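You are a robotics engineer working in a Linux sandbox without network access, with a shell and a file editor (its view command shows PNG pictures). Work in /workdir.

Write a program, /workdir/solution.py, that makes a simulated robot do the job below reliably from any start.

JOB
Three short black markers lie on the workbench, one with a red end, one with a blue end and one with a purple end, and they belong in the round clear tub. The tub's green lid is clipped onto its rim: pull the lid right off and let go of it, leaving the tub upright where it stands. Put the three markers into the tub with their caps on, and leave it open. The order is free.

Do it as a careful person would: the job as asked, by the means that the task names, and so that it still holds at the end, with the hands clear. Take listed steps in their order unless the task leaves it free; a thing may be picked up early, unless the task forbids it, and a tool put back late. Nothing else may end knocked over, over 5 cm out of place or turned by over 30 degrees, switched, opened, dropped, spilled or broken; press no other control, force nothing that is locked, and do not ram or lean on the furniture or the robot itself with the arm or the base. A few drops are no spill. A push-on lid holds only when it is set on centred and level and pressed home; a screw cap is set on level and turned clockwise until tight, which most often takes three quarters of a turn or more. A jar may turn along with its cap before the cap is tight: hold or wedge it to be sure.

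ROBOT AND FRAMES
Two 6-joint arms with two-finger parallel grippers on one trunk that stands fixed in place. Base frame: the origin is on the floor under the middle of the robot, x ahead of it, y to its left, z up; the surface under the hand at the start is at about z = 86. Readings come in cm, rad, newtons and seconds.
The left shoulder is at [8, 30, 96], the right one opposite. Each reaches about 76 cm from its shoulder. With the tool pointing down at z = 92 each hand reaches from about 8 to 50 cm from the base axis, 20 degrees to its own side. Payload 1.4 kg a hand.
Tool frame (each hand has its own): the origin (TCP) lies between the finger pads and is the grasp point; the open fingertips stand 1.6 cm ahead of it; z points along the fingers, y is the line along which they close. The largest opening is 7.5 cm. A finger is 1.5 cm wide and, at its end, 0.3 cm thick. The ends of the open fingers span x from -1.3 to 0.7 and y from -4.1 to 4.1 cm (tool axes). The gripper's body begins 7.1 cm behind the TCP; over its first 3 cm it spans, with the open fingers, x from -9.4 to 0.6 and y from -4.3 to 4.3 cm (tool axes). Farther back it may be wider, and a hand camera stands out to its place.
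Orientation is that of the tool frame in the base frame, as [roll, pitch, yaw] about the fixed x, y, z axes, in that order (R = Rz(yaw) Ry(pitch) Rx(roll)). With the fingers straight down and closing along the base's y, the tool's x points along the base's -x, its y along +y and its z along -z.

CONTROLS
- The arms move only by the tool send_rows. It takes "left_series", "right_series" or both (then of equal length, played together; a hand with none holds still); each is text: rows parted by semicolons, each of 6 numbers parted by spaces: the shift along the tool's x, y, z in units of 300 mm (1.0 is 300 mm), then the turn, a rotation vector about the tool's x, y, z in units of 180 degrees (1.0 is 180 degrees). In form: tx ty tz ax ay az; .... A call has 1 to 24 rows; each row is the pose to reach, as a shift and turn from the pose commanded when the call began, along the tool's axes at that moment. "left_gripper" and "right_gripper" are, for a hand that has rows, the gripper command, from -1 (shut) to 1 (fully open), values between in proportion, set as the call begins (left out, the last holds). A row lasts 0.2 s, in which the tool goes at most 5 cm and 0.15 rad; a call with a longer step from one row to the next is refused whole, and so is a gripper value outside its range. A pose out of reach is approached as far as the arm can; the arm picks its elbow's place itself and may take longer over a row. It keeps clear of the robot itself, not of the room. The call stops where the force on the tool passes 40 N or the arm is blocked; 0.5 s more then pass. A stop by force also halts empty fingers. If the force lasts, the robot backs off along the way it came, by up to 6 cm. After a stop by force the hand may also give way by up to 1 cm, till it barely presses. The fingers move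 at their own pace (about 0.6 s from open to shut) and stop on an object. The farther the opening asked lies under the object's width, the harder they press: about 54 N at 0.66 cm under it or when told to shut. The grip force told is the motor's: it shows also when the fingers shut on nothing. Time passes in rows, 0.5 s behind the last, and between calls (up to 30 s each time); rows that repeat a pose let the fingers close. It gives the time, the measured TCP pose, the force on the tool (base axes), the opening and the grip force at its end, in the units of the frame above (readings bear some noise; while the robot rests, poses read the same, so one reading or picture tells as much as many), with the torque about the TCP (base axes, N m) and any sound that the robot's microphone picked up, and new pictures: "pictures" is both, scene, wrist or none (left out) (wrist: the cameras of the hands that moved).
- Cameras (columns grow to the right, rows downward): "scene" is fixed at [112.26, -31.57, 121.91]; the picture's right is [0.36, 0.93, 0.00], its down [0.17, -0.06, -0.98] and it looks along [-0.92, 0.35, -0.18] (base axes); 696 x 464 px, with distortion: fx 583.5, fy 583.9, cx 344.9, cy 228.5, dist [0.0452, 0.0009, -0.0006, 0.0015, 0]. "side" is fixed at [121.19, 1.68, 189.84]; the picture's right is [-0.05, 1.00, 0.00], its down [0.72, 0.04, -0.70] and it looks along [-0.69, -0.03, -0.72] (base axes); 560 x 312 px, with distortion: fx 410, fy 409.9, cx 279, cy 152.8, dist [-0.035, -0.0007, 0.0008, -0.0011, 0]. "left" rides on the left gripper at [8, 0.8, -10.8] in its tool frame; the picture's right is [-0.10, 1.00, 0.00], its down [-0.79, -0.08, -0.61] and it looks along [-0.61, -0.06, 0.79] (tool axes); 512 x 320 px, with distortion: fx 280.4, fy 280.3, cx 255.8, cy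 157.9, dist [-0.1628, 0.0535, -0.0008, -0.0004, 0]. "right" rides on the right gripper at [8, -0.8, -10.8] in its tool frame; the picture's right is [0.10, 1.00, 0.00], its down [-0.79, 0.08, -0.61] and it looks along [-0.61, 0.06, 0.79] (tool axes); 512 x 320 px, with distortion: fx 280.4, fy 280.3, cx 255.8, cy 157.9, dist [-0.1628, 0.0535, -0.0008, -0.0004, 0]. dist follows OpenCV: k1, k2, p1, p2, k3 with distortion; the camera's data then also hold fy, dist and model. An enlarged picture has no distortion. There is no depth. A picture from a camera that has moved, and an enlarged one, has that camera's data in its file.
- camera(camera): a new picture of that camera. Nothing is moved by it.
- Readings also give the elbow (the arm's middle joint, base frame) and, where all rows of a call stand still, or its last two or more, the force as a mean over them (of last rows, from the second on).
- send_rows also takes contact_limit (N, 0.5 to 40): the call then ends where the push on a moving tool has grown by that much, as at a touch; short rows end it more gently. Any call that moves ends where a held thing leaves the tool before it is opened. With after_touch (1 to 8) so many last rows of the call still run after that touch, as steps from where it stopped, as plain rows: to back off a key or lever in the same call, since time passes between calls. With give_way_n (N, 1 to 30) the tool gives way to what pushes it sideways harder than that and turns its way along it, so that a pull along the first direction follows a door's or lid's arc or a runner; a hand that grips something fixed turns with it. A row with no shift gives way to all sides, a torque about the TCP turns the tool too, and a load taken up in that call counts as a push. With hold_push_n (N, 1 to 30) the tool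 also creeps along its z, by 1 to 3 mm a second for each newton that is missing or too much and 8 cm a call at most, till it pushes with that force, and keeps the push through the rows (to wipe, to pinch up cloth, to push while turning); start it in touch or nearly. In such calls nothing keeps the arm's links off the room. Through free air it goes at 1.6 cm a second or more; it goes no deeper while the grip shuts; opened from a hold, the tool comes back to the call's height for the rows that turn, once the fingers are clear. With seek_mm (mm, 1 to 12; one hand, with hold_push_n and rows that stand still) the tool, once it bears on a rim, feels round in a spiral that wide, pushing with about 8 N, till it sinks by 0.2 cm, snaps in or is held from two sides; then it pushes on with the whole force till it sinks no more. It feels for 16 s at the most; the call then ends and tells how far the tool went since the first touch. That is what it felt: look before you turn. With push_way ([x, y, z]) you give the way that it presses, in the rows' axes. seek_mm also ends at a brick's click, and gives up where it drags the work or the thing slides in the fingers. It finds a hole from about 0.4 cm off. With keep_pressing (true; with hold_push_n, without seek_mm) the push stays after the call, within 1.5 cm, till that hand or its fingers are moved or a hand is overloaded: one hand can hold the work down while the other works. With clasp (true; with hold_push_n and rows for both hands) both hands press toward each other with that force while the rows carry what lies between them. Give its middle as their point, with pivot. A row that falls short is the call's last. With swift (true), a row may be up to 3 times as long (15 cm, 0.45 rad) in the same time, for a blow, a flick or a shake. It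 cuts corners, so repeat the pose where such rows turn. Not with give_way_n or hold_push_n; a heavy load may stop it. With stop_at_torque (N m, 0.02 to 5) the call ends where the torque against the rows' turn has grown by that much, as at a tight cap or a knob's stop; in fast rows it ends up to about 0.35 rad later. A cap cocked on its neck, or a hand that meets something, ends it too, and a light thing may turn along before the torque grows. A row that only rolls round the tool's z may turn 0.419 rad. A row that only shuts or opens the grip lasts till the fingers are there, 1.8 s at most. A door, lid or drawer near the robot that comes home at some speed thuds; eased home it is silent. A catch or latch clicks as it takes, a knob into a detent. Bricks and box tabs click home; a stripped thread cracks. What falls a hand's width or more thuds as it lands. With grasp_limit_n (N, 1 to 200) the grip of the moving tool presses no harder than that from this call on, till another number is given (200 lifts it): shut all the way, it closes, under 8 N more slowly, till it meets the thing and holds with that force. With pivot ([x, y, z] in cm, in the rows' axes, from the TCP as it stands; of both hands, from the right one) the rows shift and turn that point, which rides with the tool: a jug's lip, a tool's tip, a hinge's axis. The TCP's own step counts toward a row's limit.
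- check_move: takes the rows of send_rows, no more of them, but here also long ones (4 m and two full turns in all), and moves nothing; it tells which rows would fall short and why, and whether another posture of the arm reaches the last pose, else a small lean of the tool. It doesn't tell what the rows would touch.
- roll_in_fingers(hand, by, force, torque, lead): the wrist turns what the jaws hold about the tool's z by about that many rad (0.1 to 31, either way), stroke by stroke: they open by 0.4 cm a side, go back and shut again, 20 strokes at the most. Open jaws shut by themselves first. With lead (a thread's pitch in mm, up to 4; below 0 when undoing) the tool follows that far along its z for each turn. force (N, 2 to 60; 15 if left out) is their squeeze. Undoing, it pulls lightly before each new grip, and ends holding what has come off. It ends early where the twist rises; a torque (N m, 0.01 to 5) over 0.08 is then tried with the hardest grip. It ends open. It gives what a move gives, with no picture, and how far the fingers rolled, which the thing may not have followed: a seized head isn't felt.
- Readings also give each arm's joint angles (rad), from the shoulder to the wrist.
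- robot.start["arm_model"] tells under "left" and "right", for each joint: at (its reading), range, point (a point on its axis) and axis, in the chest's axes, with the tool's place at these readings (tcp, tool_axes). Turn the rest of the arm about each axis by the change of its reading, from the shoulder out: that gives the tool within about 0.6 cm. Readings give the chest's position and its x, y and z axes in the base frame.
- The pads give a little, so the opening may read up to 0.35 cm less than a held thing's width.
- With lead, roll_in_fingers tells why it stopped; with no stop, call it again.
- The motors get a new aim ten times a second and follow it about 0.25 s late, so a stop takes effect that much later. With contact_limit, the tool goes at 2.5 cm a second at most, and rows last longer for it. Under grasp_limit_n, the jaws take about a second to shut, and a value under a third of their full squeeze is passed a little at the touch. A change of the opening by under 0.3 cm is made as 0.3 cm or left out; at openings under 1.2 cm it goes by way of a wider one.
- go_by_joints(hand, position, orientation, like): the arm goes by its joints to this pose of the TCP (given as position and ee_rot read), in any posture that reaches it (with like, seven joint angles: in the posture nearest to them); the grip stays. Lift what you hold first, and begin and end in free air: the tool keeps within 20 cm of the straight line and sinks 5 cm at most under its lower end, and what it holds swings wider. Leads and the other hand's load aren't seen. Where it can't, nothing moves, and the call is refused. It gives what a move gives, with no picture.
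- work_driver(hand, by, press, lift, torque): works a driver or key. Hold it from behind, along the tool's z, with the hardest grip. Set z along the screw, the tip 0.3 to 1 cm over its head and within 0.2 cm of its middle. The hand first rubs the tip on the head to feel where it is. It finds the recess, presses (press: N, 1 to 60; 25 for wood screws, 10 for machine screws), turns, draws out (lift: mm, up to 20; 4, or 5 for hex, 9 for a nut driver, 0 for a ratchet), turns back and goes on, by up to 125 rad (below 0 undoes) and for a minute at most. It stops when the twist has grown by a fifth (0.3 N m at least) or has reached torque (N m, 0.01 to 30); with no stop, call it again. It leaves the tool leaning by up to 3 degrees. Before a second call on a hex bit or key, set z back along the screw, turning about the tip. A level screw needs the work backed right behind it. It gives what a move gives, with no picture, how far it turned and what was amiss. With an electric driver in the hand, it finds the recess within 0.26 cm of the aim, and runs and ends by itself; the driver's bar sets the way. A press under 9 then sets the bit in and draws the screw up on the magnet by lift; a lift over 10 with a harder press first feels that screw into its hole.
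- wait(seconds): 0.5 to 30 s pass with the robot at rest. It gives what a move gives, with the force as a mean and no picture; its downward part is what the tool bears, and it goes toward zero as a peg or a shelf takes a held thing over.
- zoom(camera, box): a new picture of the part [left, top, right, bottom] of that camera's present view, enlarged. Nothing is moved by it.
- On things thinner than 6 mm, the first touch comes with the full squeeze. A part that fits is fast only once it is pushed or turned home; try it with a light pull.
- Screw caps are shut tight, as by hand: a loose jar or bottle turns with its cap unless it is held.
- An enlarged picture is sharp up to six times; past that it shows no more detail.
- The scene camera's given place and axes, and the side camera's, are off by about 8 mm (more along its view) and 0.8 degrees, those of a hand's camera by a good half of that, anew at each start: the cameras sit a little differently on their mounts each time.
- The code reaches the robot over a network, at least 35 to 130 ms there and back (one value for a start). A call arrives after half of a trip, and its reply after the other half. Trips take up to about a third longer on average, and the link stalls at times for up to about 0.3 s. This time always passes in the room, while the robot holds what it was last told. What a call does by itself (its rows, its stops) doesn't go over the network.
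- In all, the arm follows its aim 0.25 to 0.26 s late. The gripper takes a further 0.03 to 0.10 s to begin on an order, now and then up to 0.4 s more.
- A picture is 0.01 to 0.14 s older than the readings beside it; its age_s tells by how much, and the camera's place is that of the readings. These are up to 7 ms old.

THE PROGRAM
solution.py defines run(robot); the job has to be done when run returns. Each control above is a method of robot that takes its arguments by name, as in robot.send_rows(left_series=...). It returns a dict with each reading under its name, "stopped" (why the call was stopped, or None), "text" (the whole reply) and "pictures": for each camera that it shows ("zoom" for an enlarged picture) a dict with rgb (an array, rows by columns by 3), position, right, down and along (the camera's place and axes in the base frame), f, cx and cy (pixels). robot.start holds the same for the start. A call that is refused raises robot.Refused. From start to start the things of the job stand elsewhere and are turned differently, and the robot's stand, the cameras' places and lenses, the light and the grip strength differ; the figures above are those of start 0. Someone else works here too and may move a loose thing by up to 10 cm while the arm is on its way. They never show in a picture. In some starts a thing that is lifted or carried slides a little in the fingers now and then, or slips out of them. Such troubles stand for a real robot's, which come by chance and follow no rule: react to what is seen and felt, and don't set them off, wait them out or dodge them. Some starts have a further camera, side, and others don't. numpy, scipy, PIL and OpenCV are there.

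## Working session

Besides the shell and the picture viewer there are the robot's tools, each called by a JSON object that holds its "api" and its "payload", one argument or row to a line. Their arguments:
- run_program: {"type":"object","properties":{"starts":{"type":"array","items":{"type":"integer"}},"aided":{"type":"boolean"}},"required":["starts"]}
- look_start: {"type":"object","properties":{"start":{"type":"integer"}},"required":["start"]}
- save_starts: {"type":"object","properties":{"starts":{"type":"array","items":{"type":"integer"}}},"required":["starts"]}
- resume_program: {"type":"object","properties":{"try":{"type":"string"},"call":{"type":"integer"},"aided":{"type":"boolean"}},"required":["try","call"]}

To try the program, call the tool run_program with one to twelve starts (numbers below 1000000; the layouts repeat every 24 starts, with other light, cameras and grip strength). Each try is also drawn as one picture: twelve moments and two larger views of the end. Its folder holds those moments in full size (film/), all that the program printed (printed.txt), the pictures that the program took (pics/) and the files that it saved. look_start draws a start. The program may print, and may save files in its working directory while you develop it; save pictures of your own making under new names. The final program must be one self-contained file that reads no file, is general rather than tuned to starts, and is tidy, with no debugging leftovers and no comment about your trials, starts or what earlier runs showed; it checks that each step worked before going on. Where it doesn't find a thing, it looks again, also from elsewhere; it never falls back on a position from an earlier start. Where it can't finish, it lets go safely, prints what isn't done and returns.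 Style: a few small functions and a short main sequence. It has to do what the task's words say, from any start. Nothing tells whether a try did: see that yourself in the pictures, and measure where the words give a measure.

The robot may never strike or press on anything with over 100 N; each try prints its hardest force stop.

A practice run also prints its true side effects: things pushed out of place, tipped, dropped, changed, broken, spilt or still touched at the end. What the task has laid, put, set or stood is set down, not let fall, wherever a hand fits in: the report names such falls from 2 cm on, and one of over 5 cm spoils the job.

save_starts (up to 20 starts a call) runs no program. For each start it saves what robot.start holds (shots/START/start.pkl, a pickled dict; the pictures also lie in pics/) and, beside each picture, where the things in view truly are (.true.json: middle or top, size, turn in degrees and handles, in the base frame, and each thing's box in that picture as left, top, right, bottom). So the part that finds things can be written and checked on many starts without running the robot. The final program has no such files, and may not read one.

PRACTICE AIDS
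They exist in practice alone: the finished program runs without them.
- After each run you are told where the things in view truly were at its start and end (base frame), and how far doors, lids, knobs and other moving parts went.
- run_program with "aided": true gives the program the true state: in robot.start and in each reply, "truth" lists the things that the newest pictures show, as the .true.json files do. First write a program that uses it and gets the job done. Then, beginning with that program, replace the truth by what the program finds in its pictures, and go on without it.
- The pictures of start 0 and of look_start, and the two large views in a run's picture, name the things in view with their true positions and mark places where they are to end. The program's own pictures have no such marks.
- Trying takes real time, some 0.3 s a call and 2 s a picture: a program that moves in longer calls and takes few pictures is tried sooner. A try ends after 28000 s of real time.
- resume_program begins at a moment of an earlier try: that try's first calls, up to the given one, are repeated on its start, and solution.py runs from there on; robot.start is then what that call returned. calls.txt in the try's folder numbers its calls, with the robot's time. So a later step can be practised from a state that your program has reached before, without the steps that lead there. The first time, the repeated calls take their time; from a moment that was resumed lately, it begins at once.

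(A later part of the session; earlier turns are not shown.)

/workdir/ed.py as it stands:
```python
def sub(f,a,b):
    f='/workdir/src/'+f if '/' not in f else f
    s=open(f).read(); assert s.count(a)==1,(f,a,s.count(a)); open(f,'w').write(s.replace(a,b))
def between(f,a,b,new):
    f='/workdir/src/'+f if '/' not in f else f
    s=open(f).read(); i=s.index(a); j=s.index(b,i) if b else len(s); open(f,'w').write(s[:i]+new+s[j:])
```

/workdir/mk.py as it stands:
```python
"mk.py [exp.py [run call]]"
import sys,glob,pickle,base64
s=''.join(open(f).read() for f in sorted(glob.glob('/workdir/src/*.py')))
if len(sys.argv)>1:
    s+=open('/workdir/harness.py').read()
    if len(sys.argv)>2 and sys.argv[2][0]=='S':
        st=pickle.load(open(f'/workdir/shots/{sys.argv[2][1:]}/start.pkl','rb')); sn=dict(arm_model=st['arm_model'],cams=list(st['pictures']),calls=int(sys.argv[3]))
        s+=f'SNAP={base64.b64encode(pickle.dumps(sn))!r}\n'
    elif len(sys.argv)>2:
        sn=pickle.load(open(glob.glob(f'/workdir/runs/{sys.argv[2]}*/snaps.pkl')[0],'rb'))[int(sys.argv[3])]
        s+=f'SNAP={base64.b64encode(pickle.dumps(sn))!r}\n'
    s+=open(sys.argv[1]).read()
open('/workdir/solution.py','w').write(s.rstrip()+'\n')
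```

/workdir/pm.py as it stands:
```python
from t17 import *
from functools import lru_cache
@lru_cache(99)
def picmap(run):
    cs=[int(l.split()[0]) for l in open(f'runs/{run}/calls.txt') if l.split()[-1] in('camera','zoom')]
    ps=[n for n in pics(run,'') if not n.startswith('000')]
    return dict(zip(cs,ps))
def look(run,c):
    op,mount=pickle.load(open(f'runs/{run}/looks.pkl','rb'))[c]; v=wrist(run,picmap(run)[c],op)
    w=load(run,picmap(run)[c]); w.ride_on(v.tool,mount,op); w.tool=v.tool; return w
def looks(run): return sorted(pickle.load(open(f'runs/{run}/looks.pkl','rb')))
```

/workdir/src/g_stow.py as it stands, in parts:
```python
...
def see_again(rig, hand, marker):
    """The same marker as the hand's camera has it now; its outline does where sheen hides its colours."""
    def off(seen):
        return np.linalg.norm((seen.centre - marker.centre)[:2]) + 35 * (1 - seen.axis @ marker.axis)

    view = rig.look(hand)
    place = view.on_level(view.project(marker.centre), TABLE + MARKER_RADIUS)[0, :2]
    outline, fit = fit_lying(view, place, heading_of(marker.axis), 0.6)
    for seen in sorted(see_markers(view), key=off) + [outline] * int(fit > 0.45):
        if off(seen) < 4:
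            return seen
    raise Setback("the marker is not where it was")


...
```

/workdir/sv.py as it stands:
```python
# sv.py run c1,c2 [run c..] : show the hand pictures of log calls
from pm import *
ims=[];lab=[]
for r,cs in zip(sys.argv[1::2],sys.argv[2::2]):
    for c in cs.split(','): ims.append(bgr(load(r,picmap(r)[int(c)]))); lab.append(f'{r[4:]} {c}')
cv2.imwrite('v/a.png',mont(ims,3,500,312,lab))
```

{"api": "run_program", "payload": {
  "starts": [1008,2017,3026,4035,5044,6053,7062,8071,9080,10089,11098,12107]
}}

```text
start 1008: the program ran to its end; ended at 324 s after 174 calls; force stops 0; side effects: none; picture: runs/044_start1008/film.png
truly, at the start (base frame, cm): parts tub middle [50.1, -11.9, 91.5], turned 95.0 degrees; mini marker middle [47.3, 0.0, 86.9], turned -90.0 degrees; mini marker middle [53.3, 6.0, 86.9], turned -90.0 degrees; mini marker middle [47.3, 13.0, 86.9], turned -90.0 degrees; marker cap middle [44.3, 13.0, 86.9], turned -90.0 degrees; parts tub lid middle [50.1, -11.9, 96.7], turned 95.0 degrees; thick printed peg middle [65.5, -29.5, 87.5], turned -90.0 degrees; marker cap middle [50.3, 6.0, 86.9], turned -90.0 degrees; printed peg middle [67.0, -24.5, 87.5], turned -90.0 degrees; printed hook middle [68.1, -36.6, 86.4], turned -140.0 degrees; marker cap middle [44.3, 0.0, 86.9], turned -90.0 degrees; model kit runner middle [71.0, 21.0, 86.3], turned -84.0 degrees; model wheel middle [69.7, 18.3, 86.3], turned -84.0 degrees; index card middle [68.0, -11.5, 86.1], turned -94.0 degrees; printed hook middle [75.1, -27.9, 86.4], turned -65.0 degrees; printed test cube middle [76.0, -38.5, 87.0], turned -75.0 degrees
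truly, at the end (base frame, cm): parts tub middle [50.7, -10.7, 91.5], turned 97.0 degrees; mini marker middle [51.6, -11.9, 87.2], turned 112.0 degrees; mini marker middle [50.8, -9.6, 87.3], turned -71.0 degrees; mini marker middle [51.4, -12.2, 88.9], turned -74.0 degrees; parts tub lid middle [47.9, -28.7, 86.5], turned 78.0 degrees; marker cap middle [48.6, -13.0, 89.0], turned -74.0 degrees; marker cap middle [48.8, -13.0, 87.2], turned 112.0 degrees; marker cap middle [48.0, -10.6, 87.3], turned -71.0 degrees; thick printed peg middle [65.5, -29.5, 87.5], turned -90.0 degrees; printed peg middle [67.0, -24.5, 87.5], turned -90.0 degrees; printed hook middle [68.1, -36.6, 86.4], turned -140.0 degrees; bent steel tab middle [72.2, 37.0, 88.7], turned to 40.0 degrees (shut -20.0, open 70.0)
truly, parts that move: bent steel tab turns from -20 (shut) to 70 (open) degrees: 40 at the start, 40 to 40 on the way, 40 at the end; bench scale tare button slides from 0 (shut) to 2 (open) mm: -0 at the start, -0 to -0 on the way, -0 at the end
done

start 2017: the program ran to its end; ended at 318 s after 177 calls; force stops 0; side effects: none; picture: runs/044_start2017/film.png
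truly, at the start (base frame, cm): parts tub middle [49.6, -17.3, 91.5], turned 46.0 degrees; mini marker middle [42.3, 0.0, 86.9], turned -90.0 degrees; mini marker middle [48.3, 6.0, 86.9], turned -90.0 degrees; mini marker middle [42.3, 13.0, 86.9], turned -90.0 degrees; marker cap middle [39.3, 13.0, 86.9], turned -90.0 degrees; parts tub lid middle [49.6, -17.3, 96.7], turned 46.0 degrees; thick printed peg middle [60.5, -29.5, 87.5], turned -90.0 degrees; printed peg middle [62.0, -24.5, 87.5], turned -90.0 degrees; printed hook middle [63.1, -36.6, 86.4], turned -140.0 degrees; marker cap middle [45.3, 6.0, 86.9], turned -90.0 degrees; model gear middle [67.5, 24.2, 86.3], turned -84.0 degrees; model kit runner middle [66.0, 21.0, 86.3], turned -84.0 degrees; model wheel middle [64.7, 18.3, 86.3], turned -84.0 degrees; index card middle [63.0, -11.5, 86.1], turned -94.0 degrees; marker cap middle [39.3, 0.0, 86.9], turned -90.0 degrees; printed hook middle [70.1, -27.9, 86.4], turned -65.0 degrees
truly, at the end (base frame, cm): parts tub middle [50.9, -16.4, 91.5], turned 42.0 degrees; mini marker middle [51.8, -17.4, 87.2], turned -64.0 degrees; mini marker middle [50.3, -15.0, 87.3], turned -51.0 degrees; mini marker middle [51.6, -15.9, 88.1], turned -54.0 degrees; parts tub lid middle [48.0, -33.8, 86.5], turned 24.0 degrees; marker cap middle [49.1, -17.4, 88.7], turned -54.0 degrees; marker cap middle [49.1, -18.7, 87.2], turned -64.0 degrees; marker cap middle [48.0, -16.8, 87.3], turned -51.0 degrees; thick printed peg middle [60.5, -29.5, 87.5], turned -90.0 degrees; printed peg middle [62.0, -24.5, 87.5], turned -90.0 degrees; printed hook middle [63.1, -36.6, 86.4], turned -140.0 degrees; split pin middle [66.0, 41.4, 89.6], turned -90.0 degrees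; bent steel tab middle [67.2, 37.0, 88.7], turned to 40.0 degrees (shut -20.0, open 70.0); model kit runner middle [66.0, 21.0, 86.3], turned -84.0 degrees; printed roller middle [67.8, 41.4, 89.5], turned -90.0 degrees; model gear middle [67.5, 24.2, 86.3], turned -84.0 degrees
truly, parts that move: slotted bracket slides from -5 (shut) to 5 (open) mm: 0 at the start, 0 to 0 on the way, 0 at the end; bent steel tab turns from -20 (shut) to 70 (open) degrees: 40 at the start, 40 to 40 on the way, 40 at the end; bench scale tare button slides from 0 (shut) to 2 (open) mm: -0 at the start, -0 to -0 on the way, -0 at the end; big socket screw turns from 0 (shut) to 200 (open) degrees: 0 at the start, 0 to 0 on the way, 0 at the end
done

start 3026: the program ran to its end; ended at 313 s after 173 calls; force stops 0; side effects: none; picture: runs/044_start3026/film.png
truly, at the start (base frame, cm): parts tub middle [44.8, -25.5, 91.5], turned 134.0 degrees; mini marker middle [42.3, 0.0, 86.9], turned -90.0 degrees; mini marker middle [48.3, 6.0, 86.9], turned -90.0 degrees; mini marker middle [42.3, 13.0, 86.9], turned -90.0 degrees; marker cap middle [39.3, 13.0, 86.9], turned -90.0 degrees; parts tub lid middle [44.8, -25.5, 96.7], turned 134.0 degrees; marker cap middle [45.3, 6.0, 86.9], turned -90.0 degrees; thick printed peg middle [60.5, -29.5, 87.5], turned -90.0 degrees; printed hook middle [63.1, -36.6, 86.4], turned -140.0 degrees; model kit runner middle [66.0, 21.0, 86.3], turned -84.0 degrees; model gear middle [67.5, 24.2, 86.3], turned -84.0 degrees; model wheel middle [64.7, 18.3, 86.3], turned -84.0 degrees; bent steel tab middle [67.2, 37.0, 88.7], turned to 40.0 degrees (shut -20.0, open 70.0); printed peg middle [62.0, -24.5, 87.5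], turned -90.0 degrees; marker cap middle [39.3, 0.0, 86.9], turned -90.0 degrees; printed roller middle [67.8, 41.4, 89.5], turned -90.0 degrees
truly, at the end (base frame, cm): parts tub middle [45.5, -24.7, 91.5], turned 136.0 degrees; mini marker middle [46.3, -25.7, 87.2], turned -69.0 degrees; mini marker middle [45.2, -23.8, 87.3], turned 117.0 degrees; mini marker middle [45.4, -25.0, 88.9], turned -91.0 degrees; marker cap middle [42.4, -25.0, 88.8], turned -91.0 degrees; marker cap middle [42.5, -25.1, 87.3], turned 117.0 degrees; marker cap middle [43.5, -26.7, 87.2], turned -69.0 degrees; parts tub lid middle [42.3, -42.2, 86.5], turned 120.0 degrees; thick printed peg middle [60.5, -29.5, 87.5], turned -90.0 degrees; printed peg middle [62.0, -24.5, 87.5], turned -90.0 degrees; printed hook middle [63.1, -36.6, 86.4], turned -140.0 degrees; split pin middle [66.0, 41.4, 89.6], turned -90.0 degrees; bent steel tab middle [67.2, 37.0, 88.7], turned to 40.0 degrees (shut -20.0, open 70.0); printed roller middle [67.8, 41.4, 89.5], turned -90.0 degrees; model kit runner middle [66.0, 21.0, 86.3], turned -84.0 degrees; model gear middle [67.5, 24.2, 86.3], turned -84.0 degrees
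truly, parts that move: bent steel tab turns from -20 (shut) to 70 (open) degrees: 40 at the start, 40 to 40 on the way, 40 at the end; bench scale tare button slides from 0 (shut) to 2 (open) mm: -0 at the start, -0 to -0 on the way, -0 at the end; small socket screw turns from 0 (shut) to 200 (open) degrees: 0 at the start, 0 to 0 on the way, 0 at the end
done

start 4035: the program ran to its end; ended at 462 s after 245 calls; force stops 0; side effects: none; picture: runs/044_start4035/film.png
truly, at the start (base frame, cm): parts tub middle [59.6, -9.5, 91.5], turned -7.0 degrees; mini marker middle [52.3, 0.0, 86.9], turned -90.0 degrees; mini marker middle [58.3, 6.0, 86.9], turned -90.0 degrees; mini marker middle [52.3, 13.0, 86.9], turned -90.0 degrees; marker cap middle [49.3, 13.0, 86.9], turned -90.0 degrees; marker cap middle [55.3, 6.0, 86.9], turned -90.0 degrees; parts tub lid middle [59.6, -9.5, 96.7], turned -7.0 degrees; thick printed peg middle [70.5, -29.5, 87.5], turned -90.0 degrees; marker cap middle [49.3, 0.0, 86.9], turned -90.0 degrees; printed peg middle [72.0, -24.5, 87.5], turned -90.0 degrees; printed hook middle [73.1, -36.6, 86.4], turned -140.0 degrees; model kit runner middle [76.0, 21.0, 86.3], turned -84.0 degrees; model wheel middle [74.7, 18.3, 86.3], turned -84.0 degrees; model gear middle [77.5, 24.2, 86.3], turned -84.0 degrees; index card middle [73.0, -11.5, 86.1], turned -94.0 degrees; printed roller middle [77.8, 41.4, 89.5], turned -90.0 degrees
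truly, at the end (base frame, cm): parts tub middle [59.9, -8.7, 91.5], turned -10.0 degrees; mini marker middle [60.0, -7.3, 87.3], turned -78.0 degrees; mini marker middle [59.5, -9.7, 88.9], turned -136.0 degrees; mini marker middle [60.4, -9.6, 87.2], turned -79.0 degrees; parts tub lid middle [56.6, -27.5, 86.5], turned -33.0 degrees; marker cap middle [57.5, -10.2, 87.2], turned -79.0 degrees; marker cap middle [57.1, -7.9, 87.3], turned -78.0 degrees; marker cap middle [57.4, -7.6, 88.9], turned -136.0 degrees; thick printed peg middle [70.5, -29.5, 87.5], turned -90.0 degrees; printed peg middle [72.0, -24.5, 87.5], turned -90.0 degrees
truly, parts that move: bent steel tab turns from -20 (shut) to 70 (open) degrees: 40 at the start, 40 to 40 on the way, 40 at the end
done

start 5044: the program ran to its end; ended at 356 s after 187 calls; force stops 0; side effects: none; picture: runs/044_start5044/film.png
truly, at the start (base frame, cm): parts tub middle [46.3, -24.9, 91.5], turned 1.0 degrees; mini marker middle [47.3, 0.0, 86.9], turned -90.0 degrees; mini marker middle [53.3, 6.0, 86.9], turned -90.0 degrees; mini marker middle [47.3, 13.0, 86.9], turned -90.0 degrees; marker cap middle [44.3, 13.0, 86.9], turned -90.0 degrees; parts tub lid middle [46.3, -24.9, 96.7], turned 1.0 degrees; marker cap middle [50.3, 6.0, 86.9], turned -90.0 degrees; marker cap middle [44.3, 0.0, 86.9], turned -90.0 degrees; model kit runner middle [71.0, 21.0, 86.3], turned -84.0 degrees; model gear middle [72.5, 24.2, 86.3], turned -84.0 degrees; model wheel middle [69.7, 18.3, 86.3], turned -84.0 degrees; bent steel tab middle [72.2, 37.0, 88.7], turned to 40.0 degrees (shut -20.0, open 70.0); thick printed peg middle [65.5, -29.5, 87.5], turned -90.0 degrees;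 printed roller middle [72.8, 41.4, 89.5], turned -90.0 degrees; printed peg middle [67.0, -24.5, 87.5], turned -90.0 degrees; printed hook middle [68.1, -36.6, 86.4], turned -140.0 degrees
truly, at the end (base frame, cm): parts tub middle [47.2, -24.3, 91.5], turned 1.0 degrees; mini marker middle [47.6, -25.8, 87.2], turned 92.0 degrees; mini marker middle [47.3, -24.4, 88.3], turned -87.0 degrees; mini marker middle [47.3, -23.0, 87.3], turned 100.0 degrees; marker cap middle [44.3, -24.8, 88.6], turned -87.0 degrees; marker cap middle [44.6, -25.9, 87.2], turned 92.0 degrees; marker cap middle [44.3, -23.5, 87.3], turned 100.0 degrees; parts tub lid middle [50.5, -42.6, 86.5], turned -21.0 degrees; thick printed peg middle [65.5, -29.5, 87.5], turned -90.0 degrees; printed peg middle [67.0, -24.5, 87.5], turned -90.0 degrees; printed hook middle [68.1, -36.6, 86.4], turned -140.0 degrees; bent steel tab middle [72.2, 37.0, 88.7], turned to 40.0 degrees (shut -20.0, open 70.0); model kit runner middle [71.0, 21.0, 86.3], turned -84.0 degrees; printed roller middle [72.8, 41.4, 89.5], turned -90.0 degrees; model gear middle [72.5, 24.2, 86.3], turned -84.0 degrees
truly, parts that move: bent steel tab turns from -20 (shut) to 70 (open) degrees: 40 at the start, 40 to 40 on the way, 40 at the end; bench scale tare button slides from 0 (shut) to 2 (open) mm: -0 at the start, -0 to -0 on the way, -0 at the end
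setback: the marker is not where it was
done

start 6053: the program ran to its end; ended at 461 s after 245 calls; force stops 0; side effects: none; picture: runs/044_start6053/film.png
truly, at the start (base frame, cm): parts tub middle [56.7, -11.8, 91.5], turned -57.0 degrees; mini marker middle [52.3, 0.0, 86.9], turned -90.0 degrees; mini marker middle [58.3, 6.0, 86.9], turned -90.0 degrees; mini marker middle [52.3, 13.0, 86.9], turned -90.0 degrees; marker cap middle [49.3, 13.0, 86.9], turned -90.0 degrees; parts tub lid middle [56.7, -11.8, 96.7], turned -57.0 degrees; marker cap middle [55.3, 6.0, 86.9], turned -90.0 degrees; thick printed peg middle [70.5, -29.5, 87.5], turned -90.0 degrees; marker cap middle [49.3, 0.0, 86.9], turned -90.0 degrees; printed hook middle [73.1, -36.6, 86.4], turned -140.0 degrees; model kit runner middle [76.0, 21.0, 86.3], turned -84.0 degrees; model wheel middle [74.7, 18.3, 86.3], turned -84.0 degrees; model gear middle [77.5, 24.2, 86.3], turned -84.0 degrees; index card middle [73.0, -11.5, 86.1], turned -94.0 degrees; printed roller middle [77.8, 41.4, 89.5], turned -90.0 degrees; printed hook middle [80.1, -27.9, 86.4], turned -65.0 degrees
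truly, at the end (base frame, cm): parts tub middle [57.5, -10.8, 91.5], turned -60.0 degrees; mini marker middle [57.8, -9.6, 87.2], turned -87.0 degrees; mini marker middle [57.6, -11.0, 88.9], turned -53.0 degrees; mini marker middle [57.8, -12.3, 87.3], turned -95.0 degrees; parts tub lid middle [54.5, -29.2, 86.5], turned -77.0 degrees; marker cap middle [55.3, -12.8, 88.9], turned -53.0 degrees; marker cap middle [54.9, -12.0, 87.3], turned -95.0 degrees; marker cap middle [54.9, -9.8, 87.2], turned -87.0 degrees; thick printed peg middle [70.5, -29.5, 87.5], turned -90.0 degrees; printed peg middle [72.0, -24.5, 87.5], turned -90.0 degrees
truly, parts that move: bent steel tab turns from -20 (shut) to 70 (open) degrees: 40 at the start, 40 to 40 on the way, 40 at the end
done

start 7062: the program ran to its end; ended at 306 s after 172 calls; force stops 0; side effects: none; picture: runs/044_start7062/film.png
truly, at the start (base frame, cm): parts tub middle [47.8, -9.0, 91.5], turned 95.0 degrees; mini marker middle [42.3, 0.0, 86.9], turned -90.0 degrees; mini marker middle [48.3, 6.0, 86.9], turned -90.0 degrees; mini marker middle [42.3, 13.0, 86.9], turned -90.0 degrees; marker cap middle [39.3, 13.0, 86.9], turned -90.0 degrees; thick printed peg middle [60.5, -29.5, 87.5], turned -90.0 degrees; printed peg middle [62.0, -24.5, 87.5], turned -90.0 degrees; parts tub lid middle [47.8, -9.0, 96.7], turned 95.0 degrees; printed hook middle [63.1, -36.6, 86.4], turned -140.0 degrees; marker cap middle [45.3, 6.0, 86.9], turned -90.0 degrees; model gear middle [67.5, 24.2, 86.3], turned -84.0 degrees; model kit runner middle [66.0, 21.0, 86.3], turned -84.0 degrees; model wheel middle [64.7, 18.3, 86.3], turned -84.0 degrees; index card middle [63.0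, -11.5, 86.1], turned -94.0 degrees; marker cap middle [39.3, 0.0, 86.9], turned -90.0 degrees; printed roller middle [67.8, 41.4, 89.5], turned -90.0 degrees
truly, at the end (base frame, cm): parts tub middle [48.4, -8.0, 91.5], turned 98.0 degrees; mini marker middle [48.6, -7.8, 88.3], turned -63.0 degrees; mini marker middle [49.5, -8.8, 87.2], turned -56.0 degrees; mini marker middle [48.1, -6.6, 87.2], turned 116.0 degrees; parts tub lid middle [45.0, -27.2, 86.5], turned 75.0 degrees; marker cap middle [47.0, -10.5, 87.2], turned -56.0 degrees; marker cap middle [46.1, -9.3, 88.0], turned -63.0 degrees; marker cap middle [45.4, -7.9, 87.2], turned 116.0 degrees; thick printed peg middle [60.5, -29.5, 87.5], turned -90.0 degrees; printed peg middle [62.0, -24.5, 87.5], turned -90.0 degrees; printed hook middle [63.1, -36.6, 86.4], turned -140.0 degrees; split pin middle [66.0, 41.4, 89.6], turned -90.0 degrees; bent steel tab middle [67.2, 37.0, 88.7], turned to 40.0 degrees (shut -20.0, open 70.0); printed roller middle [67.8, 41.4, 89.5], turned -90.0 degrees; model kit runner middle [66.0, 21.0, 86.3], turned -84.0 degrees; model gear middle [67.5, 24.2, 86.3], turned -84.0 degrees
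truly, parts that move: slotted bracket slides from -5 (shut) to 5 (open) mm: 0 at the start, 0 to 0 on the way, 0 at the end; bent steel tab turns from -20 (shut) to 70 (open) degrees: 40 at the start, 40 to 40 on the way, 40 at the end
done

start 8071: the program ran to its end; ended at 306 s after 173 calls; force stops 0; side effects: none; picture: runs/044_start8071/film.png
truly, at the start (base frame, cm): parts tub middle [57.0, -20.2, 91.5], turned -86.0 degrees; mini marker middle [47.3, -5.0, 86.9], turned -90.0 degrees; mini marker middle [53.3, 1.0, 86.9], turned -90.0 degrees; mini marker middle [47.3, 8.0, 86.9], turned -90.0 degrees; parts tub lid middle [57.0, -20.2, 96.7], turned -86.0 degrees; marker cap middle [44.3, 8.0, 86.9], turned -90.0 degrees; marker cap middle [44.3, -5.0, 86.9], turned -90.0 degrees; thick printed peg middle [65.5, -34.5, 87.5], turned -90.0 degrees; printed peg middle [67.0, -29.5, 87.5], turned -90.0 degrees; printed hook middle [68.1, -41.6, 86.4], turned -140.0 degrees; marker cap middle [50.3, 1.0, 86.9], turned -90.0 degrees; index card middle [68.0, -16.5, 86.1], turned -94.0 degrees; printed roller middle [72.8, 36.4, 89.5], turned -90.0 degrees; model gear middle [72.5, 19.2, 86.3], turned -84.0 degrees; model kit runner middle [71.0, 16.0, 86.3], turned -84.0 degrees; model wheel middle [69.7, 13.3, 86.3], turned -84.0 degrees
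truly, at the end (base frame, cm): parts tub middle [58.5, -19.3, 91.5], turned -85.0 degrees; mini marker middle [59.3, -19.6, 87.3], turned -77.0 degrees; mini marker middle [58.2, -18.1, 88.9], turned -56.0 degrees; mini marker middle [58.6, -17.9, 87.2], turned -78.0 degrees; marker cap middle [55.8, -19.8, 88.9], turned -56.0 degrees; parts tub lid middle [56.9, -36.8, 86.5], turned -110.0 degrees; marker cap middle [56.4, -20.3, 87.3], turned -77.0 degrees; marker cap middle [55.7, -18.5, 87.2], turned -78.0 degrees; thick printed peg middle [65.5, -34.5, 87.5], turned -90.0 degrees; printed peg middle [67.0, -29.5, 87.5], turned -90.0 degrees; printed hook middle [68.1, -41.6, 86.4], turned -140.0 degrees; index card middle [68.0, -16.5, 86.1], turned -94.0 degrees; bent steel tab middle [72.2, 32.0, 88.7], turned to 40.0 degrees (shut -20.0, open 70.0); printed roller middle [72.8, 36.4, 89.5], turned -90.0 degrees
truly, parts that move: slotted bracket slides from -5 (shut) to 5 (open) mm: 0 at the start, 0 to 0 on the way, 0 at the end; bent steel tab turns from -20 (shut) to 70 (open) degrees: 40 at the start, 40 to 40 on the way, 40 at the end
setback: stopped in row 9 (right hand): the held thing left the tool
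done

start 9080: the program ran to its end; ended at 314 s after 169 calls; force stops 0; side effects: none; picture: runs/044_start9080/film.png
truly, at the start (base frame, cm): parts tub middle [52.9, -16.5, 91.5], turned 172.0 degrees; mini marker middle [47.3, 0.0, 86.9], turned -90.0 degrees; mini marker middle [53.3, 6.0, 86.9], turned -90.0 degrees; mini marker middle [47.3, 13.0, 86.9], turned -90.0 degrees; marker cap middle [44.3, 13.0, 86.9], turned -90.0 degrees; parts tub lid middle [52.9, -16.5, 96.7], turned 172.0 degrees; thick printed peg middle [65.5, -29.5, 87.5], turned -90.0 degrees; marker cap middle [50.3, 6.0, 86.9], turned -90.0 degrees; printed peg middle [67.0, -24.5, 87.5], turned -90.0 degrees; marker cap middle [44.3, 0.0, 86.9], turned -90.0 degrees; model kit runner middle [71.0, 21.0, 86.3], turned -84.0 degrees; model gear middle [72.5, 24.2, 86.3], turned -84.0 degrees; model wheel middle [69.7, 18.3, 86.3], turned -84.0 degrees; index card middle [68.0, -11.5, 86.1], turned -94.0 degrees; printed roller middle [72.8, 41.4, 89.5], turned -90.0 degrees; printed hook middle [75.1, -27.9, 86.4], turned -65.0 degrees
truly, at the end (base frame, cm): parts tub middle [54.0, -15.5, 91.5], turned 175.0 degrees; mini marker middle [54.8, -16.4, 87.3], turned -70.0 degrees; mini marker middle [53.7, -14.1, 87.3], turned 114.0 degrees; mini marker middle [54.2, -15.3, 88.4], turned -67.0 degrees; parts tub lid middle [51.4, -33.5, 86.5], turned 157.0 degrees; marker cap middle [51.4, -16.5, 88.6], turned -67.0 degrees; marker cap middle [52.0, -17.4, 87.3], turned -70.0 degrees; marker cap middle [51.0, -15.3, 87.3], turned 114.0 degrees; thick printed peg middle [65.5, -29.5, 87.5], turned -90.0 degrees; printed peg middle [67.0, -24.5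, 87.5], turned -90.0 degrees; printed hook middle [68.1, -36.6, 86.4], turned -140.0 degrees; bent steel tab middle [72.2, 37.0, 88.7], turned to 40.0 degrees (shut -20.0, open 70.0); model kit runner middle [71.0, 21.0, 86.3], turned -84.0 degrees; model gear middle [72.5, 24.2, 86.3], turned -84.0 degrees; model wheel middle [69.7, 18.3, 86.3], turned -84.0 degrees; printed roller middle [72.8, 41.4, 89.5], turned -90.0 degrees
truly, parts that move: slotted bracket slides from -5 (shut) to 5 (open) mm: 0 at the start, 0 to 0 on the way, 0 at the end; bent steel tab turns from -20 (shut) to 70 (open) degrees: 40 at the start, 40 to 40 on the way, 40 at the end
done

start 10089: the program ran to its end; ended at 380 s after 196 calls; force stops 0; side effects: none; picture: runs/044_start10089/film.png
truly, at the start (base frame, cm): parts tub middle [48.7, -8.3, 91.5], turned 53.0 degrees; mini marker middle [47.3, 5.0, 86.9], turned -90.0 degrees; mini marker middle [53.3, 11.0, 86.9], turned -90.0 degrees; mini marker middle [47.3, 18.0, 86.9], turned -90.0 degrees; marker cap middle [44.3, 18.0, 86.9], turned -90.0 degrees; marker cap middle [50.3, 11.0, 86.9], turned -90.0 degrees; marker cap middle [44.3, 5.0, 86.9], turned -90.0 degrees; parts tub lid middle [48.7, -8.3, 96.7], turned 53.0 degrees; thick printed peg middle [65.5, -24.5, 87.5], turned -90.0 degrees; printed hook middle [68.1, -31.6, 86.4], turned -140.0 degrees; printed peg middle [67.0, -19.5, 87.5], turned -90.0 degrees; model wheel middle [69.7, 23.3, 86.3], turned -84.0 degrees; model kit runner middle [71.0, 26.0, 86.3], turned -84.0 degrees; model gear middle [72.5, 29.2, 86.3], turned -84.0 degrees; index card middle [68.5, 8.5, 86.1], turned -87.0 degrees; printed test cube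 middle [76.0, -33.5, 87.0], turned -75.0 degrees
truly, at the end (base frame, cm): parts tub middle [49.1, -7.5, 91.5], turned 54.0 degrees; mini marker middle [48.8, -6.0, 87.2], turned -65.0 degrees; mini marker middle [50.2, -8.5, 87.2], turned 122.0 degrees; mini marker middle [49.0, -7.5, 88.1], turned -34.0 degrees; parts tub lid middle [47.2, -27.0, 86.5], turned 29.0 degrees; marker cap middle [46.4, -8.9, 87.8], turned -34.0 degrees; marker cap middle [47.7, -10.1, 87.2], turned 122.0 degrees; marker cap middle [46.1, -7.3, 87.2], turned -65.0 degrees; thick printed peg middle [65.5, -24.5, 87.5], turned -90.0 degrees; printed hook middle [68.1, -31.6, 86.4], turned -140.0 degrees; printed peg middle [67.0, -19.5, 87.5], turned -90.0 degrees; model wheel middle [69.7, 23.3, 86.3], turned -84.0 degrees; model kit runner middle [71.0, 26.0, 86.3], turned -84.0 degrees; model gear middle [72.5, 29.2, 86.3], turned -84.0 degrees; split pin middle [71.0, 46.4, 89.6], turned -90.0 degrees; bent steel tab middle [72.2, 42.0, 88.7], turned to 40.0 degrees (shut -20.0, open 70.0)
truly, parts that move: bent steel tab turns from -20 (shut) to 70 (open) degrees: 40 at the start, 40 to 40 on the way, 40 at the end; bench scale tare button slides from 0 (shut) to 2 (open) mm: -0 at the start, -0 to -0 on the way, -0 at the end
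done

start 11098: the program ran to its end; ended at 307 s after 179 calls; force stops 0; side effects: none; picture: runs/044_start11098/film.png
truly, at the start (base frame, cm): parts tub middle [44.2, -10.6, 91.5], turned 87.0 degrees; mini marker middle [42.3, 0.0, 86.9], turned -90.0 degrees; mini marker middle [48.3, 6.0, 86.9], turned -90.0 degrees; mini marker middle [42.3, 13.0, 86.9], turned -90.0 degrees; marker cap middle [39.3, 13.0, 86.9], turned -90.0 degrees; thick printed peg middle [60.5, -29.5, 87.5], turned -90.0 degrees; parts tub lid middle [44.2, -10.6, 96.7], turned 87.0 degrees; printed peg middle [62.0, -24.5, 87.5], turned -90.0 degrees; printed hook middle [63.1, -36.6, 86.4], turned -140.0 degrees; marker cap middle [45.3, 6.0, 86.9], turned -90.0 degrees; model kit runner middle [66.0, 21.0, 86.3], turned -84.0 degrees; index card middle [63.0, -11.5, 86.1], turned -94.0 degrees; marker cap middle [39.3, 0.0, 86.9], turned -90.0 degrees; printed hook middle [70.1, -27.9, 86.4], turned -65.0 degrees; printed test cube middle [71.0, -38.5, 87.0], turned -75.0 degrees; slotted bracket middle [68.2, 49.5, 88.2], slid to 0.0 (shut -0.5, open 0.5)
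truly, at the end (base frame, cm): parts tub middle [45.4, -9.7, 91.5], turned 88.0 degrees; mini marker middle [45.6, -11.0, 88.8], turned 78.0 degrees; mini marker middle [46.1, -10.0, 87.2], turned -65.0 degrees; mini marker middle [45.4, -8.5, 87.2], turned 114.0 degrees; parts tub lid middle [42.7, -28.1, 86.5], turned 65.0 degrees; marker cap middle [43.0, -9.9, 89.7], turned 78.0 degrees; marker cap middle [43.4, -11.3, 87.2], turned -66.0 degrees; marker cap middle [42.7, -9.7, 87.2], turned 114.0 degrees; thick printed peg middle [60.5, -29.5, 87.5], turned -90.0 degrees; printed peg middle [62.0, -24.5, 87.5], turned -90.0 degrees; printed hook middle [63.1, -36.6, 86.4], turned -140.0 degrees; bent steel tab middle [67.2, 37.0, 88.7], turned to 40.0 degrees (shut -20.0, open 70.0); printed roller middle [67.8, 41.4, 89.5], turned -90.0 degrees; model kit runner middle [66.0, 21.0, 86.3], turned -84.0 degrees; model gear middle [67.5, 24.2, 86.3], turned -84.0 degrees; model wheel middle [64.7, 18.3, 86.3], turned -84.0 degrees
truly, parts that move: slotted bracket slides from -5 (shut) to 5 (open) mm: 0 at the start, 0 to 0 on the way, 0 at the end; bent steel tab turns from -20 (shut) to 70 (open) degrees: 40 at the start, 40 to 40 on the way, 40 at the end; bench scale tare button slides from 0 (shut) to 2 (open) mm: -0 at the start, -0 to -0 on the way, -0 at the end; big socket screw turns from 0 (shut) to 200 (open) degrees: 0 at the start, 0 to 0 on the way, 0 at the end
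done

start 12107: the program ran to its end; ended at 432 s after 238 calls; force stops 0; side effects: none; picture: runs/044_start12107/film.png
truly, at the start (base frame, cm): parts tub middle [50.1, -22.8, 91.5], turned -17.0 degrees; mini marker middle [52.3, 0.0, 86.9], turned -90.0 degrees; mini marker middle [58.3, 6.0, 86.9], turned -90.0 degrees; mini marker middle [52.3, 13.0, 86.9], turned -90.0 degrees; marker cap middle [49.3, 13.0, 86.9], turned -90.0 degrees; parts tub lid middle [50.1, -22.8, 96.7], turned -17.0 degrees; marker cap middle [55.3, 6.0, 86.9], turned -90.0 degrees; marker cap middle [49.3, 0.0, 86.9], turned -90.0 degrees; model kit runner middle [76.0, 21.0, 86.3], turned -84.0 degrees; model wheel middle [74.7, 18.3, 86.3], turned -84.0 degrees; model gear middle [77.5, 24.2, 86.3], turned -84.0 degrees; printed roller middle [77.8, 41.4, 89.5], turned -90.0 degrees; thick printed peg middle [70.5, -29.5, 87.5], turned -90.0 degrees; printed peg middle [72.0, -24.5, 87.5], turned -90.0 degrees; printed hook middle [73.1, -36.6, 86.4], turned -140.0 degrees; slotted bracket middle [78.2, 49.5, 88.2], slid to 0.0 (shut -0.5, open 0.5)
truly, at the end (base frame, cm): parts tub middle [50.7, -22.6, 91.5], turned -14.0 degrees; mini marker middle [50.9, -21.2, 87.2], turned -79.0 degrees; mini marker middle [51.2, -21.1, 88.9], turned 82.0 degrees; mini marker middle [51.1, -23.7, 87.3], turned -89.0 degrees; marker cap middle [48.1, -23.7, 87.3], turned -89.0 degrees; marker cap middle [48.3, -20.8, 88.9], turned 82.0 degrees; marker cap middle [47.9, -21.7, 87.2], turned -79.0 degrees; parts tub lid middle [53.5, -40.5, 86.5], turned -39.0 degrees; thick printed peg middle [70.5, -29.5, 87.5], turned -90.0 degrees; printed peg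 middle [72.0, -24.5, 87.5], turned -90.0 degrees
truly, parts that move: slotted bracket slides from -5 (shut) to 5 (open) mm: 0 at the start, 0 to 0 on the way, 0 at the end; bench scale tare button slides from 0 (shut) to 2 (open) mm: -0 at the start, -0 to -0 on the way, -0 at the end; bent steel tab turns from -20 (shut) to 70 (open) degrees: 40 at the start, 40 to 40 on the way, 40 at the end
done
```

```bash
cd /workdir; cmp solution.py cand_044.py && echo same; ls runs/044_start8071 runs/044_start8071/film | head -30; sed -n 55,75p runs/044_start8071/calls.txt; grep -n camera runs/044_start5044/calls.txt | awk '{printf "%s ",$1}' | sed 's/[0-9]*://g'
```

```text
same
runs/044_start8071:
calls.txt
film
film.png
pics
printed.txt
solution.py

runs/044_start8071/film:
00_0s.png
01_12s.png
02_39s.png
03_56s.png
04_74s.png
05_100s.png
06_118s.png
07_151s.png
08_182s.png
09_215s.png
10_271s.png
11_306s.png
55 85.1 s camera
56 87.2 s send_rows
57 88.2 s send_rows
58 88.2 s camera
59 91.2 s send_rows
60 92.7 s send_rows
61 94.3 s send_rows
62 96.0 s send_rows
63 99.6 s send_rows
64 101.3 s send_rows
65 105.3 s send_rows
66 107.7 s send_rows
67 109.9 s send_rows
68 111.2 s send_rows
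69 113.0 s send_rows
70 118.2 s send_rows
71 121.1 s send_rows
72 121.2 s camera
73 123.3 s send_rows
74 123.3 s camera
75 126.1 s send_rows
6 8 10 12 13 15 17 19 21 26 28 52 54 73 75 77 80 82 94 96 106 108 111 114 126 128 136 138 141 144 146 149 153 155 168 170 178 180 183 186 
```

View /workdir/runs/044_start8071/film.png

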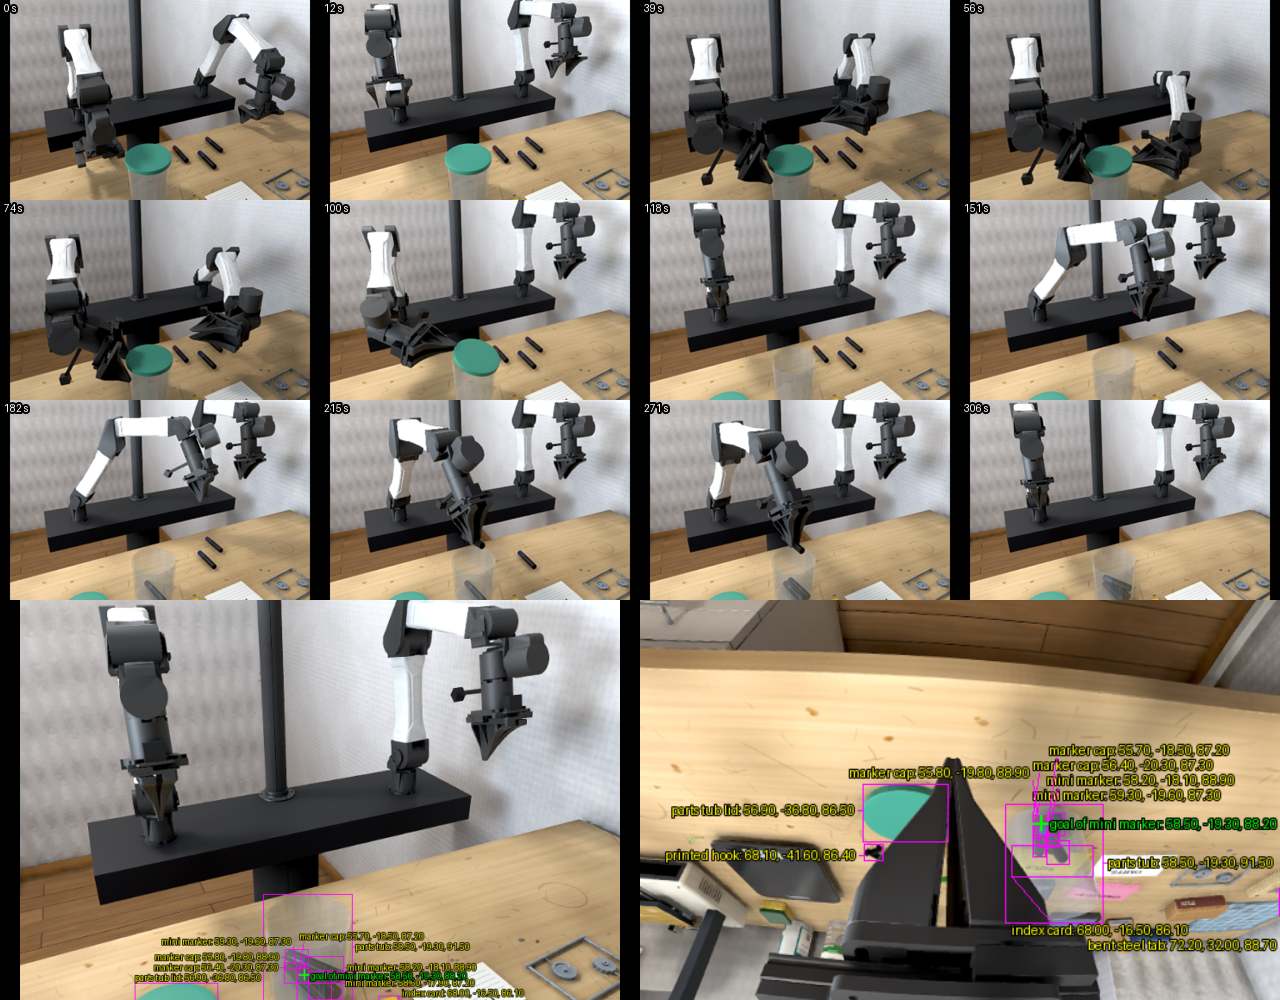

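```bash
cd /workdir && python sv.py 044_start5044 141,144,146,149,153,155
```

```text
(no output)
```

View /workdir/v/a.png

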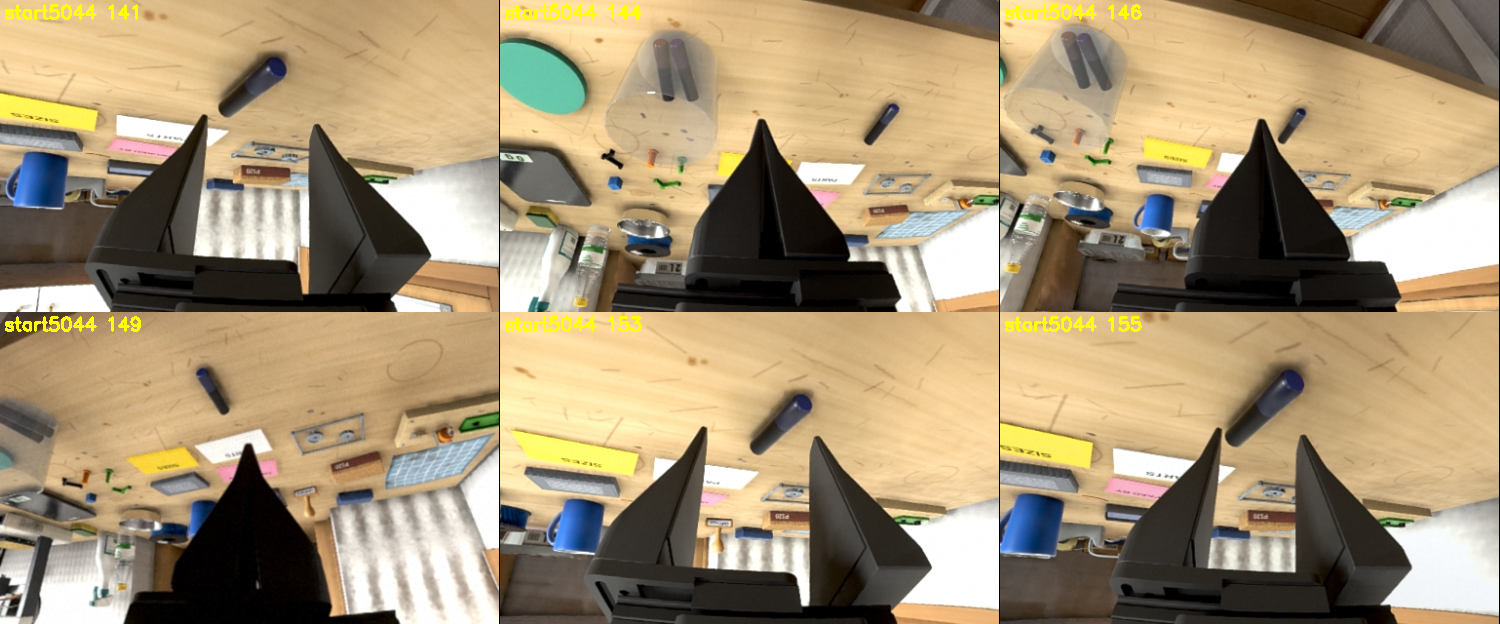

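```bash
cd /workdir && python - <<'EOF'
from ed import sub
sub('g_stow.py','''"""The same marker as the hand's camera has it now; its outline does where sheen hides its colours."""''','''"""The same marker as the hand's camera has it now, by outline where sheen hides its colours."""''')
EOF
python mk.py && cp solution.py cand_045.py; grep -n "open(\|truth\|pickle\|import " solution.py
```

```text
5:import contextlib
6:import itertools
7:import re
8:from collections import namedtuple
9:from functools import cache, partial
11:import cv2
12:import numpy as np
13:from scipy.optimize import least_squares
14:from scipy.spatial.transform import Rotation
```

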